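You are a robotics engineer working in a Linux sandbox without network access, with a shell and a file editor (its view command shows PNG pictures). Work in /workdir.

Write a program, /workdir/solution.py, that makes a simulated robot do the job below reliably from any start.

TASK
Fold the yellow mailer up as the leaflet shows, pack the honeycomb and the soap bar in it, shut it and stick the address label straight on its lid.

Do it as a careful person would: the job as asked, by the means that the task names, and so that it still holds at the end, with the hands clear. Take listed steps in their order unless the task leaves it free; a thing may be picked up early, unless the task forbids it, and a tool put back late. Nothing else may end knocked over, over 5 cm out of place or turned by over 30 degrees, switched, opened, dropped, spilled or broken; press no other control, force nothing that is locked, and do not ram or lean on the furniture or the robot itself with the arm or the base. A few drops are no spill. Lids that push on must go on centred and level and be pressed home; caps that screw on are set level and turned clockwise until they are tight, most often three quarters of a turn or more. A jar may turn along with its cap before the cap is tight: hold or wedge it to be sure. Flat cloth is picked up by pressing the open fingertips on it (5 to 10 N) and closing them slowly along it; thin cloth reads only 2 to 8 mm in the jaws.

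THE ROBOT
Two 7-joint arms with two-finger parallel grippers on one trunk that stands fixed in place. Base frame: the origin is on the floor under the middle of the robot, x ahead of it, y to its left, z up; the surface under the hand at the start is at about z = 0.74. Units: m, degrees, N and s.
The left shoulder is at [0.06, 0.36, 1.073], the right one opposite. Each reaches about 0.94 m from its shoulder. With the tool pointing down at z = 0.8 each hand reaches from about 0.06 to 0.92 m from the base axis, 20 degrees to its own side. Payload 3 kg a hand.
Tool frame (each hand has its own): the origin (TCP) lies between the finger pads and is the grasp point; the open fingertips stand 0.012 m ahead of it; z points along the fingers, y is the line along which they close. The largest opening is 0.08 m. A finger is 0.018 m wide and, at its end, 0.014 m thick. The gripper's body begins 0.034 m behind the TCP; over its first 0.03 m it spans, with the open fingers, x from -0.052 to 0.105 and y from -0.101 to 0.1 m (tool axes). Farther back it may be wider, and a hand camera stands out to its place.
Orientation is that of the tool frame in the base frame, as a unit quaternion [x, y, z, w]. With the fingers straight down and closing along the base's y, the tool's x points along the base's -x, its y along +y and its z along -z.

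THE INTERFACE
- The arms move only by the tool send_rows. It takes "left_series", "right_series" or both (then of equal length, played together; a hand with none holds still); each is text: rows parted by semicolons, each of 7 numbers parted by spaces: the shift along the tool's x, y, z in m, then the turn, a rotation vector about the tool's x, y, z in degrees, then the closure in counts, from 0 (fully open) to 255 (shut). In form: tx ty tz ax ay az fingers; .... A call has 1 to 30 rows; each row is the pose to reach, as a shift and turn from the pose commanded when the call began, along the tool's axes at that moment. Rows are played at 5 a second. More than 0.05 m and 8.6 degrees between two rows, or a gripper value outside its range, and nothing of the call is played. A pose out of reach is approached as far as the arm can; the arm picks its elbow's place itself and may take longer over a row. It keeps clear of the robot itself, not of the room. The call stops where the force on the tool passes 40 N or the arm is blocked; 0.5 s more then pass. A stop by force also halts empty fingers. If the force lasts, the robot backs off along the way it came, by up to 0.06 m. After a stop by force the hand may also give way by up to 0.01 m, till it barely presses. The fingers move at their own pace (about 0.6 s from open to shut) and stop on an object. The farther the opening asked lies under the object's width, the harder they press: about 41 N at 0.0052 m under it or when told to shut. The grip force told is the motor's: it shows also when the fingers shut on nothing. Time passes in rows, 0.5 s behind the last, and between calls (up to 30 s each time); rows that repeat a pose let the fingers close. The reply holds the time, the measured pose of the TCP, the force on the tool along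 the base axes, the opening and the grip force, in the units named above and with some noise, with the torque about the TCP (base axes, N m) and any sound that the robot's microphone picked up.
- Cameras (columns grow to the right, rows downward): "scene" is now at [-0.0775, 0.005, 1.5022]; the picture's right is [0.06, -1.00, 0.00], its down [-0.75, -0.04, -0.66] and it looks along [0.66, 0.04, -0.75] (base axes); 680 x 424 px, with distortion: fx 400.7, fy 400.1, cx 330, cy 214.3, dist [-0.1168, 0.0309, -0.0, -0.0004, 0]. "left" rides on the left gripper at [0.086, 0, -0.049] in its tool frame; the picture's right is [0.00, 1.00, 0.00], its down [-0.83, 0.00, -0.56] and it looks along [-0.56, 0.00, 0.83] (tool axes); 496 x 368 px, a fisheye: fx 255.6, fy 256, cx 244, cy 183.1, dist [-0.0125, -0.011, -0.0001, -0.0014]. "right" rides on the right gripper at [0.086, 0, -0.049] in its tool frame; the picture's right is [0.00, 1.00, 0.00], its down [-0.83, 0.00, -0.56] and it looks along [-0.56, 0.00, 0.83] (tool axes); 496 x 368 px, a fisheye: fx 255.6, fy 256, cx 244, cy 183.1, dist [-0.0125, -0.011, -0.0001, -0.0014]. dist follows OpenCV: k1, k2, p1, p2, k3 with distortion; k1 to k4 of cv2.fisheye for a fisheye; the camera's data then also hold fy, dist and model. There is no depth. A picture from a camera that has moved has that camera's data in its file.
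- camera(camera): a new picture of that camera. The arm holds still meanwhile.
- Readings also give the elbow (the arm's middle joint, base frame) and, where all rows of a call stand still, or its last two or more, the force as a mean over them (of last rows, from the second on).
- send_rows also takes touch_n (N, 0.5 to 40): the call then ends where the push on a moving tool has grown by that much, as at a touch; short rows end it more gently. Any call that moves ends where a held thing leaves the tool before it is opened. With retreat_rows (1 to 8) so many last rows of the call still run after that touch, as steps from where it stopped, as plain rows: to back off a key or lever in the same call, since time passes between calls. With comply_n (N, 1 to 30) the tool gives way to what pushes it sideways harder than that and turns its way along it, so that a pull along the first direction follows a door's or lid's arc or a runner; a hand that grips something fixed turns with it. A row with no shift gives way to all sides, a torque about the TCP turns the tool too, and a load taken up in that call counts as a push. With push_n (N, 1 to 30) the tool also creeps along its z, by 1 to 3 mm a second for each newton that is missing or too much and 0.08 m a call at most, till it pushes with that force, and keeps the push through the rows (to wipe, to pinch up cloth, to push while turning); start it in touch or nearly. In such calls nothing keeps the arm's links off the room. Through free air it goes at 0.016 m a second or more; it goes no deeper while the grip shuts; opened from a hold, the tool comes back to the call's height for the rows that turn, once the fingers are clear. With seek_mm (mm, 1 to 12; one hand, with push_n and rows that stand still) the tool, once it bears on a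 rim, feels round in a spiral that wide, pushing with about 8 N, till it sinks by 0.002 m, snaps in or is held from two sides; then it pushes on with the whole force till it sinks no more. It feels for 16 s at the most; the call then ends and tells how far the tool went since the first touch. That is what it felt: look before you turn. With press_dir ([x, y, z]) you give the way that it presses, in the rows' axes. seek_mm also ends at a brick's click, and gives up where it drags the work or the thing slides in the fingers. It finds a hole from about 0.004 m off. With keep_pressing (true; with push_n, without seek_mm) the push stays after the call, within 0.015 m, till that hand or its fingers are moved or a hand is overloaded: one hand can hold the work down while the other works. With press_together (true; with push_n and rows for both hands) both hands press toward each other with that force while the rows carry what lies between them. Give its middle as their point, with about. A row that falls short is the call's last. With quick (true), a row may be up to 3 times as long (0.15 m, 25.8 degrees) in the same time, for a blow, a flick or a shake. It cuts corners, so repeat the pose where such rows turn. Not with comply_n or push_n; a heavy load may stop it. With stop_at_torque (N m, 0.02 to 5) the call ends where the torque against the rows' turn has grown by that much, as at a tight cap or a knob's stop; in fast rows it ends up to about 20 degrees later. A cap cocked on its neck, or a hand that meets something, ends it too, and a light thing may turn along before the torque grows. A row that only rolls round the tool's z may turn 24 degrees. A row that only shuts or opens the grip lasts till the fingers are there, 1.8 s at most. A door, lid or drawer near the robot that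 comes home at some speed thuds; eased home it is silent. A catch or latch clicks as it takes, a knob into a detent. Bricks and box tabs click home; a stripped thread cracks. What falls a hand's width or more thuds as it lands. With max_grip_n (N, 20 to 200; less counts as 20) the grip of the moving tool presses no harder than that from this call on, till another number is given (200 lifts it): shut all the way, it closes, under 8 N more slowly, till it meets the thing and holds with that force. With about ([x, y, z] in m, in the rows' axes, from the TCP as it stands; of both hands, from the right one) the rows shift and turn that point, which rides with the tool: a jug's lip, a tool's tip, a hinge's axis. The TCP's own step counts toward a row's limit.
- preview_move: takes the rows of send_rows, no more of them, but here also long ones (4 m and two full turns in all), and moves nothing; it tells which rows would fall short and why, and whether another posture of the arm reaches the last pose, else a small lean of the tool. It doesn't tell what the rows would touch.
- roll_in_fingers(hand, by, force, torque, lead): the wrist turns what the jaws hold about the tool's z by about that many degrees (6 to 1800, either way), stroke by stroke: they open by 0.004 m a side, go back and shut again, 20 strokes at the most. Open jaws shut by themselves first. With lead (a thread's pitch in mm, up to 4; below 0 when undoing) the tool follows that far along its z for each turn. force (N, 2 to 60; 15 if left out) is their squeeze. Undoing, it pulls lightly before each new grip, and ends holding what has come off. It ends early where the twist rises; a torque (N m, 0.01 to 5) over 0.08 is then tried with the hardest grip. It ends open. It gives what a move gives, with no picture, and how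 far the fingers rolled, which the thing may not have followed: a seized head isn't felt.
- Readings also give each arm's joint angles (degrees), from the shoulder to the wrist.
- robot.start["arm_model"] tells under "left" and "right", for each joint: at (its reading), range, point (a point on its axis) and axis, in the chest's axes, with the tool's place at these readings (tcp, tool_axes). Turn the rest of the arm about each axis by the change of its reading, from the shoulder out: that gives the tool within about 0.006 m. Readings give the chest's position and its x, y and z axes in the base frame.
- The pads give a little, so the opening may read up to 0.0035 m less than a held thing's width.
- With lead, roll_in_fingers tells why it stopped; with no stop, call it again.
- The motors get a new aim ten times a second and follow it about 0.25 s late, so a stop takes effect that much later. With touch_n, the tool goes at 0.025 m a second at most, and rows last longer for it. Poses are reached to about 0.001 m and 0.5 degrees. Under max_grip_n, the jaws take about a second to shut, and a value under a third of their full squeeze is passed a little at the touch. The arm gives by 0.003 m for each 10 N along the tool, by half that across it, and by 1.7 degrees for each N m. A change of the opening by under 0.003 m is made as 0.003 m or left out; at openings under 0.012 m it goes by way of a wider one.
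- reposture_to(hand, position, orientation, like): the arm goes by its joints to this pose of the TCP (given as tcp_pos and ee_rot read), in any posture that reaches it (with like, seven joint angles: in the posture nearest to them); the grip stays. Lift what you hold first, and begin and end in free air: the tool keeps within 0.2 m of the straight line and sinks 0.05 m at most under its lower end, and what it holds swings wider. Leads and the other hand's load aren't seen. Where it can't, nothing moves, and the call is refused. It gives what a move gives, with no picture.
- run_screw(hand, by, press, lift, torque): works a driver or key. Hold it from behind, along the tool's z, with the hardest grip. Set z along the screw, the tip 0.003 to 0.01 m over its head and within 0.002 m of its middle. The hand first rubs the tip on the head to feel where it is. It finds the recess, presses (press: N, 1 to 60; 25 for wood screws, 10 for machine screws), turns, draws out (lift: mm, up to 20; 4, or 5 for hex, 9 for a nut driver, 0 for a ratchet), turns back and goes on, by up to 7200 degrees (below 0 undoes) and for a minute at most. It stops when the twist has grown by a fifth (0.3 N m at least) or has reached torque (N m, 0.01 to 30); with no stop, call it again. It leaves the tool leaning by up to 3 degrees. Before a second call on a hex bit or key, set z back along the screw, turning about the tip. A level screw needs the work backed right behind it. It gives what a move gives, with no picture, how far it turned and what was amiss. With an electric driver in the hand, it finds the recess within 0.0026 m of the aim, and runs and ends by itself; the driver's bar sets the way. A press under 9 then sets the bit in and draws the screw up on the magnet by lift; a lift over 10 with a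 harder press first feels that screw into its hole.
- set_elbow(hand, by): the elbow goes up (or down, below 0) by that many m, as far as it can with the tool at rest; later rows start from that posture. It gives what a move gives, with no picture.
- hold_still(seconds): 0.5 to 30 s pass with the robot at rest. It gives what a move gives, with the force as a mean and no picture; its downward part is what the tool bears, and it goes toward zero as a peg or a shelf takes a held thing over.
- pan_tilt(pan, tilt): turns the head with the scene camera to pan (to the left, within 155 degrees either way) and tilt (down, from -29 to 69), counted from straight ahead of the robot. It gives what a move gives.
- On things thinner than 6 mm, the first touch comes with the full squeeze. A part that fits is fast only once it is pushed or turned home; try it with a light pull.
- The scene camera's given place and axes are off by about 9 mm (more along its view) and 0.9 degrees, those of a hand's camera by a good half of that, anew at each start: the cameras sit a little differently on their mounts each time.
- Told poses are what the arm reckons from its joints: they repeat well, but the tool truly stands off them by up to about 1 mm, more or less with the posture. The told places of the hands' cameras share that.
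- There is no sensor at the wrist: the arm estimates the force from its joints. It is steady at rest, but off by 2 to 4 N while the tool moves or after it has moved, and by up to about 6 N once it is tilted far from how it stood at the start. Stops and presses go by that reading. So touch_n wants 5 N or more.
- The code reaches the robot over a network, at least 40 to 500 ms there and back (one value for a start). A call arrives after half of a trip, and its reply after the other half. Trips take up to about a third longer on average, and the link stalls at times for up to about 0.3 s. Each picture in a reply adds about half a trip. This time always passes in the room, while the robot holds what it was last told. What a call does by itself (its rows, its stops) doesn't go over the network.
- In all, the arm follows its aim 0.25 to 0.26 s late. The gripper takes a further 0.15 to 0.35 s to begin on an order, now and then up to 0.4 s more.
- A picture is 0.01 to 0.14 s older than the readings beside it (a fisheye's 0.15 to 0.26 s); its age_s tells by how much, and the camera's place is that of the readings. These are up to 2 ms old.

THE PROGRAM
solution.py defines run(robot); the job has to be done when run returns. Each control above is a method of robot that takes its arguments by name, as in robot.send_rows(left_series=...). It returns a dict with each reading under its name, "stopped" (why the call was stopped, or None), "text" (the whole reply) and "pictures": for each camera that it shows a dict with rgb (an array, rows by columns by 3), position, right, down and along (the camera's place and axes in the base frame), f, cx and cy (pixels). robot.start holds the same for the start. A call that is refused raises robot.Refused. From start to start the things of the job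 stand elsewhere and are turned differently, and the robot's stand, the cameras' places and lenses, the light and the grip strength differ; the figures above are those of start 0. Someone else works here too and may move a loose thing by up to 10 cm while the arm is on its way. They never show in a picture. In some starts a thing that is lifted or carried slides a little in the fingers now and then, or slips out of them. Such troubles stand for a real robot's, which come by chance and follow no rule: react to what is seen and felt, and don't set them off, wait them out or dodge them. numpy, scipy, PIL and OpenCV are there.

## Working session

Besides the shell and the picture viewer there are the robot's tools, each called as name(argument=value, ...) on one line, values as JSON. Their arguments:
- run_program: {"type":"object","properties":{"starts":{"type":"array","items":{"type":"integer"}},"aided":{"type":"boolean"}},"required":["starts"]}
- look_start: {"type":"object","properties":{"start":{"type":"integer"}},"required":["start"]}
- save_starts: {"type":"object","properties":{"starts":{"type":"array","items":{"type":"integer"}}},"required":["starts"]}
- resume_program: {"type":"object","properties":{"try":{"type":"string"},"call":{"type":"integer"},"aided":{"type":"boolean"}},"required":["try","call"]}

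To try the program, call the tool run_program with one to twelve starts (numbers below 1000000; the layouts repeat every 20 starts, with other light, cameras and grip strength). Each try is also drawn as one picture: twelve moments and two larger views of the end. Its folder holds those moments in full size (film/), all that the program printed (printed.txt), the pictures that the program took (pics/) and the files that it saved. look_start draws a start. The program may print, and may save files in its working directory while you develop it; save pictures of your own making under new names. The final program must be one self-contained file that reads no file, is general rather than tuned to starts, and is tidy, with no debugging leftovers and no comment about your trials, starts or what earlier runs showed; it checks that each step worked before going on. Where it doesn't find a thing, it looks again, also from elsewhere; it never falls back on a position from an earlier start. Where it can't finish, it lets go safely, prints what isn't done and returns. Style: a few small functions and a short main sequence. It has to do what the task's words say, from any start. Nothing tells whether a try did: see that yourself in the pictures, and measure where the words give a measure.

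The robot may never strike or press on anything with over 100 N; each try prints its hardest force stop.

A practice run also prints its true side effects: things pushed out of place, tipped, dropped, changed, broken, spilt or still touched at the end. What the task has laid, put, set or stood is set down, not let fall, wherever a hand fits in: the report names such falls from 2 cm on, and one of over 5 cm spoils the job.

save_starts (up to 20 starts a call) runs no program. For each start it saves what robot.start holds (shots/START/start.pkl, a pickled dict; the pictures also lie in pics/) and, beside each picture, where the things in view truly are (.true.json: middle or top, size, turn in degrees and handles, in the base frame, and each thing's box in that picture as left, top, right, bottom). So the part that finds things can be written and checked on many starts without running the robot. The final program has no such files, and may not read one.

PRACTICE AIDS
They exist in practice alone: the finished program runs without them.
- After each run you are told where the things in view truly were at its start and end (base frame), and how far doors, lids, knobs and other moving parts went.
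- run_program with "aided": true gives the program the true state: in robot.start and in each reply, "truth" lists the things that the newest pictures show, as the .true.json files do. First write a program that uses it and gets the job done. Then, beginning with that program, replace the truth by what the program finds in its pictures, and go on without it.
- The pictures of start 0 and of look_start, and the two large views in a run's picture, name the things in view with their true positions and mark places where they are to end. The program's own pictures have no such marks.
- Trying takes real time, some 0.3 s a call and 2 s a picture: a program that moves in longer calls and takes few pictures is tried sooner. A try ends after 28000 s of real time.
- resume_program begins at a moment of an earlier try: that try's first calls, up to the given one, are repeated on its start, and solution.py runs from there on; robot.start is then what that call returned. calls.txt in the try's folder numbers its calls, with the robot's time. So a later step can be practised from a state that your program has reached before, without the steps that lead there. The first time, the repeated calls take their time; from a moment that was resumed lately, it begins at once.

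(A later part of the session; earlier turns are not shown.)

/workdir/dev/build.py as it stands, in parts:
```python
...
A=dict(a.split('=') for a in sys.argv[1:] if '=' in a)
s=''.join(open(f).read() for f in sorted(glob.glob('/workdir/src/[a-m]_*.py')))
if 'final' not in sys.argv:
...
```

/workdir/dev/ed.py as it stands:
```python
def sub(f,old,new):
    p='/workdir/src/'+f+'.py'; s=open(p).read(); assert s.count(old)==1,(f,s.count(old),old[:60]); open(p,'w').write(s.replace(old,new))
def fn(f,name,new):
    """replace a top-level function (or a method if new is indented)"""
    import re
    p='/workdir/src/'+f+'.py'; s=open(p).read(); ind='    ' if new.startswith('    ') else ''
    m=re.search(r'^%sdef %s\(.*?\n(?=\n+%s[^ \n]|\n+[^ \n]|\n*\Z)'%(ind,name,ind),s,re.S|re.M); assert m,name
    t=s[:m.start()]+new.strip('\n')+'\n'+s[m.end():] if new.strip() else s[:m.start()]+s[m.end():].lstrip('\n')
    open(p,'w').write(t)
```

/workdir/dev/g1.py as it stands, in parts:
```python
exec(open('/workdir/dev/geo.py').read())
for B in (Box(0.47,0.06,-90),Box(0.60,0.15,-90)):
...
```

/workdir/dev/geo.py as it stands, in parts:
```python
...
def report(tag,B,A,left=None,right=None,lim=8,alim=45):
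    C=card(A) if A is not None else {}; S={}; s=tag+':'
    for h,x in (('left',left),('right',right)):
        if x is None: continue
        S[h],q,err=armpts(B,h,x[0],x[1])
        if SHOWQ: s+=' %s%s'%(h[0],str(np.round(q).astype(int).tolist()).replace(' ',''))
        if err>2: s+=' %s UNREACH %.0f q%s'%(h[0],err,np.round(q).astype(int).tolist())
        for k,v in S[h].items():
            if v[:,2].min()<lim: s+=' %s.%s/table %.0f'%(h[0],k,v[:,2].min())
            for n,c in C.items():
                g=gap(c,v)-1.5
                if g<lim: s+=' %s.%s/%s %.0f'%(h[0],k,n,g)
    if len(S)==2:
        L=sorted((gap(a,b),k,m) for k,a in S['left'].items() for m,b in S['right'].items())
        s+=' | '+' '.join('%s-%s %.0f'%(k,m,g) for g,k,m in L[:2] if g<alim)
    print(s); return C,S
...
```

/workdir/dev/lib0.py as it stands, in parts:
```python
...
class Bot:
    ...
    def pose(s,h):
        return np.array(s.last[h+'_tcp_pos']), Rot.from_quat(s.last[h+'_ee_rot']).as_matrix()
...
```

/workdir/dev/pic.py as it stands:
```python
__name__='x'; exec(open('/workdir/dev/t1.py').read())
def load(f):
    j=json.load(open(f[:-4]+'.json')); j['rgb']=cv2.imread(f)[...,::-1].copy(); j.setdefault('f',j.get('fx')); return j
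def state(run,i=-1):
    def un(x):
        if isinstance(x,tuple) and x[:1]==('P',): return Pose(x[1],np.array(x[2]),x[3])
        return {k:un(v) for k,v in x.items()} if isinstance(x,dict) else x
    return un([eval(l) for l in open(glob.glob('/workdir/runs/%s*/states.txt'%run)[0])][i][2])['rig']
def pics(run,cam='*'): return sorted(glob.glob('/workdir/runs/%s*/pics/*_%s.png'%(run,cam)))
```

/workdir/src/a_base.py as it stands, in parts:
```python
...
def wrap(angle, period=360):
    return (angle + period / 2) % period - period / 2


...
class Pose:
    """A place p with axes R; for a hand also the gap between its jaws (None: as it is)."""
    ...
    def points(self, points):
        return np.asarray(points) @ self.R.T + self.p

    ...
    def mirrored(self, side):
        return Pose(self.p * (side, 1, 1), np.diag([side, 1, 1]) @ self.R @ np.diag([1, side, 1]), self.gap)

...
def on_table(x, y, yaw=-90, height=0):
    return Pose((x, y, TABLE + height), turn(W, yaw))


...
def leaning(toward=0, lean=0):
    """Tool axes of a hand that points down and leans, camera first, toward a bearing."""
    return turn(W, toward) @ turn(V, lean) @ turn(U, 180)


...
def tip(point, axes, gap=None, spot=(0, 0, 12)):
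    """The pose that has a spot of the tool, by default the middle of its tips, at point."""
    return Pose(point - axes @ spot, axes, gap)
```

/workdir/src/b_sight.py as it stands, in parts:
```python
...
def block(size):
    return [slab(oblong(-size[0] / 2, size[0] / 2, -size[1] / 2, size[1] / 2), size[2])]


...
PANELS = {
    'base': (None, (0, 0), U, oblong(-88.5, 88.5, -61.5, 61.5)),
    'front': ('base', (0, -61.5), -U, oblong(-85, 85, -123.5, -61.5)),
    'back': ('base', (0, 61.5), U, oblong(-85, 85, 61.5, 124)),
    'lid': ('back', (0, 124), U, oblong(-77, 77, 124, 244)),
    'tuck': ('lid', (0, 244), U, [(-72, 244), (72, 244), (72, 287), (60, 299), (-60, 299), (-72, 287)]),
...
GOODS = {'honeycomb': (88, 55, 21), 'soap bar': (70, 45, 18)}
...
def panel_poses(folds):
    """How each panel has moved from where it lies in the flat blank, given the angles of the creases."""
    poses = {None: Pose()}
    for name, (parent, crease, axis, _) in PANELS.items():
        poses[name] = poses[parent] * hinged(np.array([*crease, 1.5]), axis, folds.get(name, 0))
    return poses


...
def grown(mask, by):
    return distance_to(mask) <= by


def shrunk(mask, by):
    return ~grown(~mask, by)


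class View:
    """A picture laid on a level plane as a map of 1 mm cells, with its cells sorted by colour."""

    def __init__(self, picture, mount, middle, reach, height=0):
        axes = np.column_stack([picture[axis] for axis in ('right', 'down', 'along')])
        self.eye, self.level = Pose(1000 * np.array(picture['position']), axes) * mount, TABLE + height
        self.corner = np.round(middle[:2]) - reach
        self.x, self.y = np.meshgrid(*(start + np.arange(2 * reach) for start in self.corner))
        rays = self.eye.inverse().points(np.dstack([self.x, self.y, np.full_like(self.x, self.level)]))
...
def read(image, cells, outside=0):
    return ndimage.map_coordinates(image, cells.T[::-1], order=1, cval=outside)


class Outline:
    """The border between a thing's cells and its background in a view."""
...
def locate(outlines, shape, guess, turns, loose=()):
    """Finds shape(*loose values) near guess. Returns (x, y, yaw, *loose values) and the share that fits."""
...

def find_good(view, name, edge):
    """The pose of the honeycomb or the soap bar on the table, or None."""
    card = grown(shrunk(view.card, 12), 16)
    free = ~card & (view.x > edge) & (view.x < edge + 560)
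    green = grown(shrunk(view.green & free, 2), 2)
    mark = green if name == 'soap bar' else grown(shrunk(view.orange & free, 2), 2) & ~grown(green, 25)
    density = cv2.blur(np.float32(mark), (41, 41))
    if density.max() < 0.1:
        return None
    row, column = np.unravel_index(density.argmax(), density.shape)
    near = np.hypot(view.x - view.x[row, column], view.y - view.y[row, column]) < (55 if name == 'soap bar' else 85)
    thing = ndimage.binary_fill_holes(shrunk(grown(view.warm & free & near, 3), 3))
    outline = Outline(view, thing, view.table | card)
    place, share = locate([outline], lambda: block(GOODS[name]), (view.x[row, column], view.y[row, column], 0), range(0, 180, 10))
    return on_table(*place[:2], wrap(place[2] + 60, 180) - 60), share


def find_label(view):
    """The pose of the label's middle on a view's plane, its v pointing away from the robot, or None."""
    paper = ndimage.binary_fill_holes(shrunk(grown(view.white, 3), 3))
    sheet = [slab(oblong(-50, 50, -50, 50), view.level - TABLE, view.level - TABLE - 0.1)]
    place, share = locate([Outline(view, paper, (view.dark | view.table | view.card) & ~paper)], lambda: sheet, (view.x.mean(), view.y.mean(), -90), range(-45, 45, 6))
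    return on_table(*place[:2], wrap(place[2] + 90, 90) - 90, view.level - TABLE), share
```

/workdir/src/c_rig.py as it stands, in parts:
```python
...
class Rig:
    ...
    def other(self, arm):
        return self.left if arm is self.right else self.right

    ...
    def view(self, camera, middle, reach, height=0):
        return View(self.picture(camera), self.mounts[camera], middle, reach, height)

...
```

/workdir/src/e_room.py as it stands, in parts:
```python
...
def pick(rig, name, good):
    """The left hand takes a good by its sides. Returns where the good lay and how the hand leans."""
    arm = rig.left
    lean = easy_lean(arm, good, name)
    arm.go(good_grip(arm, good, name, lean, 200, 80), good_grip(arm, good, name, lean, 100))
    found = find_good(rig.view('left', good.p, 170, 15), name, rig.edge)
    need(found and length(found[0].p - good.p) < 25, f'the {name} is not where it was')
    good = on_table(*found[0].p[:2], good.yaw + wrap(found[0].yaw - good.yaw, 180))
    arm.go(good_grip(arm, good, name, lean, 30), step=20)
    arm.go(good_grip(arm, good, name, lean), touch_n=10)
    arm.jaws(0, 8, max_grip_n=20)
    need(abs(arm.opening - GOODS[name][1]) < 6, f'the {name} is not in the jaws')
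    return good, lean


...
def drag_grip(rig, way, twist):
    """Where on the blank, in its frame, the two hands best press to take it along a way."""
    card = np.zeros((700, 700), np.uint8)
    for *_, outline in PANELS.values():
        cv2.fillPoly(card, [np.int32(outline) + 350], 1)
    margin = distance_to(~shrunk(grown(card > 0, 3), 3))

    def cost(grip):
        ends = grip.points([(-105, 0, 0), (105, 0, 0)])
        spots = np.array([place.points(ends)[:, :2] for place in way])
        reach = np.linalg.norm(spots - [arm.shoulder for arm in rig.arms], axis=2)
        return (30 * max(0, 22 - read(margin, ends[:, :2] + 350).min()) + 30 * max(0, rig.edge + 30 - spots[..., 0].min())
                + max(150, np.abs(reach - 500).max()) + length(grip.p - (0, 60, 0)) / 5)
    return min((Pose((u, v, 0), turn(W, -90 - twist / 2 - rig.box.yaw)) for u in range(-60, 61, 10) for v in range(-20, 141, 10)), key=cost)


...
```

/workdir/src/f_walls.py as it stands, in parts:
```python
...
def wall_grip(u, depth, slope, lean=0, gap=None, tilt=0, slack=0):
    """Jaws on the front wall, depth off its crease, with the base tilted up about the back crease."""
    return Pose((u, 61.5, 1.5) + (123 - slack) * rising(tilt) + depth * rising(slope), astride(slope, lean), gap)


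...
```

View /tmp/m.png

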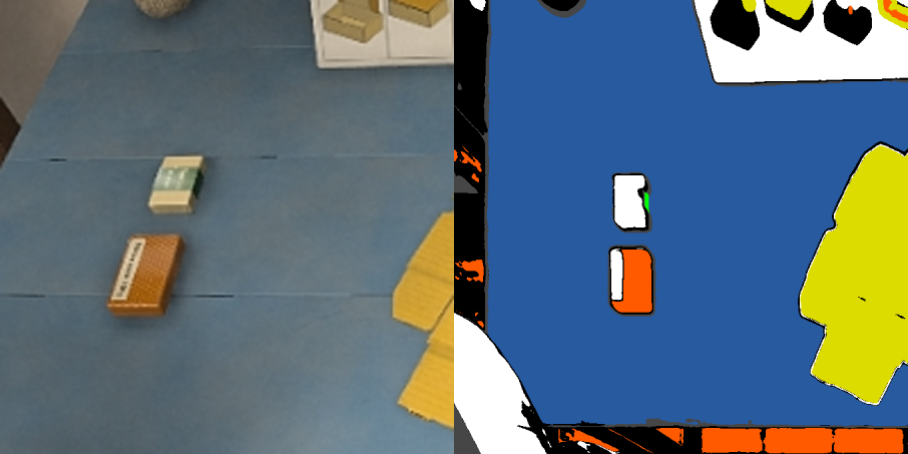

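```bash
cd /workdir && python3 - <<'E'
exec(open('/workdir/dev/ed.py').read())
fn('b_sight','find_good','''def find_good(view, name, edge):
    """The pose of the honeycomb or the soap bar on the table and the share that fits, or None."""
    card = grown(shrunk(view.card, 12), 16)
    free = ~card & (view.x > edge) & (view.x < edge + 520)
    green = opened(view.green & free, 2)
    if name == 'soap bar':
        blobs, _ = ndimage.label(opened(shrunk(grown((view.white | green) & free, 4), 4), 12))
        mark = np.float32((blobs > 0) & (np.bincount(blobs.ravel())[blobs] < 5500)) / 2 + green
    else:
        mark = np.float32(opened(view.orange & free, 2) & ~grown(green, 25))
    density = cv2.blur(mark, (41, 41))
    if density.max() < 0.2:
        return None
    row, column = np.unravel_index(density.argmax(), density.shape)
    near = np.hypot(view.x - view.x[row, column], view.y - view.y[row, column]) < (60 if name == 'soap bar' else 85)
    thing = ndimage.binary_fill_holes(shrunk(grown(view.warm & free & near, 3), 3))
    outline = Outline(view, thing, view.table | card)
    place, share = locate([outline], lambda: block(GOODS[name]), (view.x[row, column], view.y[row, column], 0), range(0, 180, 10))
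    return (on_table(*place[:2], wrap(place[2] + 60, 180) - 60), share) if share > 0.55 else None
''')
sub('b_sight','''class View:''','''def opened(mask, by):
    return grown(shrunk(mask, by), by)


def closed(mask, by):
    return shrunk(grown(mask, by), by)


class View:''')
sub('b_sight',"shrunk(grown((view.white | green) & free, 4), 4)","closed((view.white | green) & free, 4)")
sub('b_sight',"shrunk(grown(view.warm & free & near, 3), 3)","closed(view.warm & free & near, 3)")
sub('b_sight',"shrunk(grown(view.white, 3), 3)","closed(view.white, 3)")
sub('e_room',"shrunk(grown(card > 0, 3), 3)","closed(card > 0, 3)")
E
cat > dev/t4.py <<'E'
exec(open('/workdir/dev/pic.py').read())
for i in range(20):
    st=pickle.load(open('shots/%d/start.pkl'%i,'rb')); T={t['name']:t for t in json.load(open(glob.glob('shots/%d/pics/*scene*.true.json'%i)[0]))['things']}
    p=st['pictures']['scene']; u=View(p,Pose(),(600,150),550,-33); c=u.table.sum(0); edge=u.x[0,np.flatnonzero(c>.4*np.percentile(c,80))[0]]
    v=View(p,Pose(),(edge+280,340),340,15); s='%d e%d'%(i,edge)
    for n in GOODS:
        r=find_good(v,n,edge); s+=' | '+('None' if not r else '%s %.2f'%(np.round(r[0].p[:2]-np.array(T[n]['centre'][:2])*1000) if n in T else 'ghost',r[1]))+('' if n in T else ' (hidden)')
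    print(s)
S=state('076_start3'); v=View(load(pics('076_start3','scene')[-1]),S['mounts']['scene'],(S['edge']+280,340),340,15); r=find_good(v,'soap bar',S['edge']); print(r[0].p,r[1])
E
python3 dev/t4.py
cat > dev/clear.py <<'E'
"""clearance of the hand model to card and table, own (right-hand) frame"""
import glob,numpy as np
_g={}; exec(open('/workdir/dev/geo.py').read(),_g)
for f in sorted(glob.glob('/workdir/src/[a-m]_*.py')): exec(open(f).read())
from scipy.spatial import cKDTree
CL={n:_g['poly'](np.array(p[3],float)) for n,p in PANELS.items()}
def cardpts(folds,F=Pose()):
    P=panel_poses(folds); return {n:(F*P[n]).points(c) for n,c in CL.items()}
def handcloud(pose,gap=None): return {k:pose.points(v) for k,v in _g['handpts']((pose.gap or 0) if gap is None else gap).items()}
def clear(tag,pose,folds,F=Pose(),lim=8,other=None,gap=None):
    H=handcloud(pose,gap); s=''
    C=cardpts(folds,F)
    for k,v in H.items():
        if v[:,2].min()<lim: s+=' %s/table %.0f'%(k,v[:,2].min())
        t=cKDTree(v)
        for n,c in C.items():
            g=t.query(c,distance_upper_bound=40)[0].min()-1.5
            if g<lim: s+=' %s/%s %.0f'%(k,n.replace('right ','r.').replace('left ','l.'),g)
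    if other is not None:
        O=handcloud(other.mirrored(-1)); s+=' | %.0f %s-%s'%min((cKDTree(a).query(b)[0].min(),k,m) for k,a in H.items() for m,b in O.items())
    print(tag,s)
E
cat > dev/g20.py <<'E'
exec(open('/workdir/dev/clear.py').read())
def fing(flap,angle,u,v,toward,lean,folds):
    panel, axes = panel_poses({**folds, f'right {flap}': angle})[f'right {flap}'], leaning(toward, lean)
    outward = -panel.R[:, 2]
    return tip(panel.points((u, v, 0)) + outward * (np.abs(outward @ axes[:, :2]) @ (9, 14)), axes, 0)
for row,B in (((-14,139,95,0,39),65),((-14,139,101,0,42),65),((0,139,101,0,42),65),((25,139,99,0,42),72),((60,133,97,-15,35),75),((90,131,101,-42,26),71),((115,125,105,-62,20),64),((135,120,107,-72,20),56),((150,118,108,-72,20),50),((155,122,110,-72,20),48)):
    f={'back':B,'lid':6,'front':63,'right back ear':row[0]}
    clear(str(row),fing('back ear',*row,f),f,other=wall_grip(55,44,63,25))
E
python3 dev/g20.py
```

```text
0 e387 | [31. -2.] 0.74 | [ 235. -415.] 0.64
1 e532 | [17. -5.] 0.83 | [17.  0.] 0.86
2 e501 | [-127.  277.] 0.74 | [-14.  16.] 0.68
3 e194 | [-27.  25.] 0.87 | [-20.  24.] 0.88
4 e284 | [10. -2.] 0.86 | [10. -0.] 0.86
5 e379 | [-323.  370.] 0.65 | [  9. -15.] 0.84
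6 e221 | [-6.  4.] 0.86 | [-9.  6.] 0.87
7 e319 | [-47. 400.] 0.58 | [-0.  8.] 0.89
8 e212 | [-15.  -7.] 0.84 | [-17.  -3.] 0.86
9 e321 | [ 9. 35.] 0.80 | [14. 35.] 0.81
10 e307 | [-18.   4.] 0.91 | [-22.   9.] 0.88
11 e207 | [-17.   5.] 0.95 | [-18.   5.] 0.92
12 e318 | [-41. 390.] 0.72 | [-9. -3.] 0.88
13 e409 | [-339.  310.] 0.61 | [-12.   8.] 0.89
14 e388 | [-36. 451.] 0.65 | [34. 18.] 0.73
15 e279 | [7. 8.] 0.90 | [4. 5.] 0.90
16 e219 | [ 44. 428.] 0.62 | [-2.  6.] 0.86
17 e376 | [-139.  382.] 0.63 | [4. 9.] 0.84
18 e271 | [-112.  313.] 0.61 | [-2.  6.] 0.89
19 e276 | [11. 13.] 0.77 | [12. 16.] 0.83
[542.63712308 416.01556527 740.        ] 0.9411787390708923
(-14, 139, 95, 0, 39)  conn/r.wing 4 cam/table -1 fin/r.back ear -1 | 202 body-conn
(-14, 139, 101, 0, 42)  conn/r.wing 4 cam/table -2 fin/r.back ear -1 | 205 body-conn
(0, 139, 101, 0, 42)  conn/r.wing 6 cam/table 2 fin/r.back ear -1 | 204 body-conn
(25, 139, 99, 0, 42)  fin/r.back ear -1 | 196 body-conn
(60, 133, 97, -15, 35)  fin/r.back ear 0 | 140 body-conn
(90, 131, 101, -42, 26)  fin/r.back ear 0 | 81 body-conn
(115, 125, 105, -62, 20)  fin/r.back ear 0 | 48 body-body
(135, 120, 107, -72, 20)  fin/r.back ear 0 | 38 body-body
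(150, 118, 108, -72, 20)  fin/r.back ear 0 | 34 body-body
(155, 122, 110, -72, 20)  fin/r.back ear 2 | 30 body-body
```

```bash
cd /workdir && wc -l src/*.py
```

```text
  120 src/a_base.py
  258 src/b_sight.py
  167 src/c_rig.py
  113 src/d_find.py
  111 src/e_room.py
   70 src/f_walls.py
  156 src/g_sides.py
   88 src/h_lid.py
   42 src/i_label.py
   28 src/m_main.py
  106 src/z_debug.py
 1259 total
```

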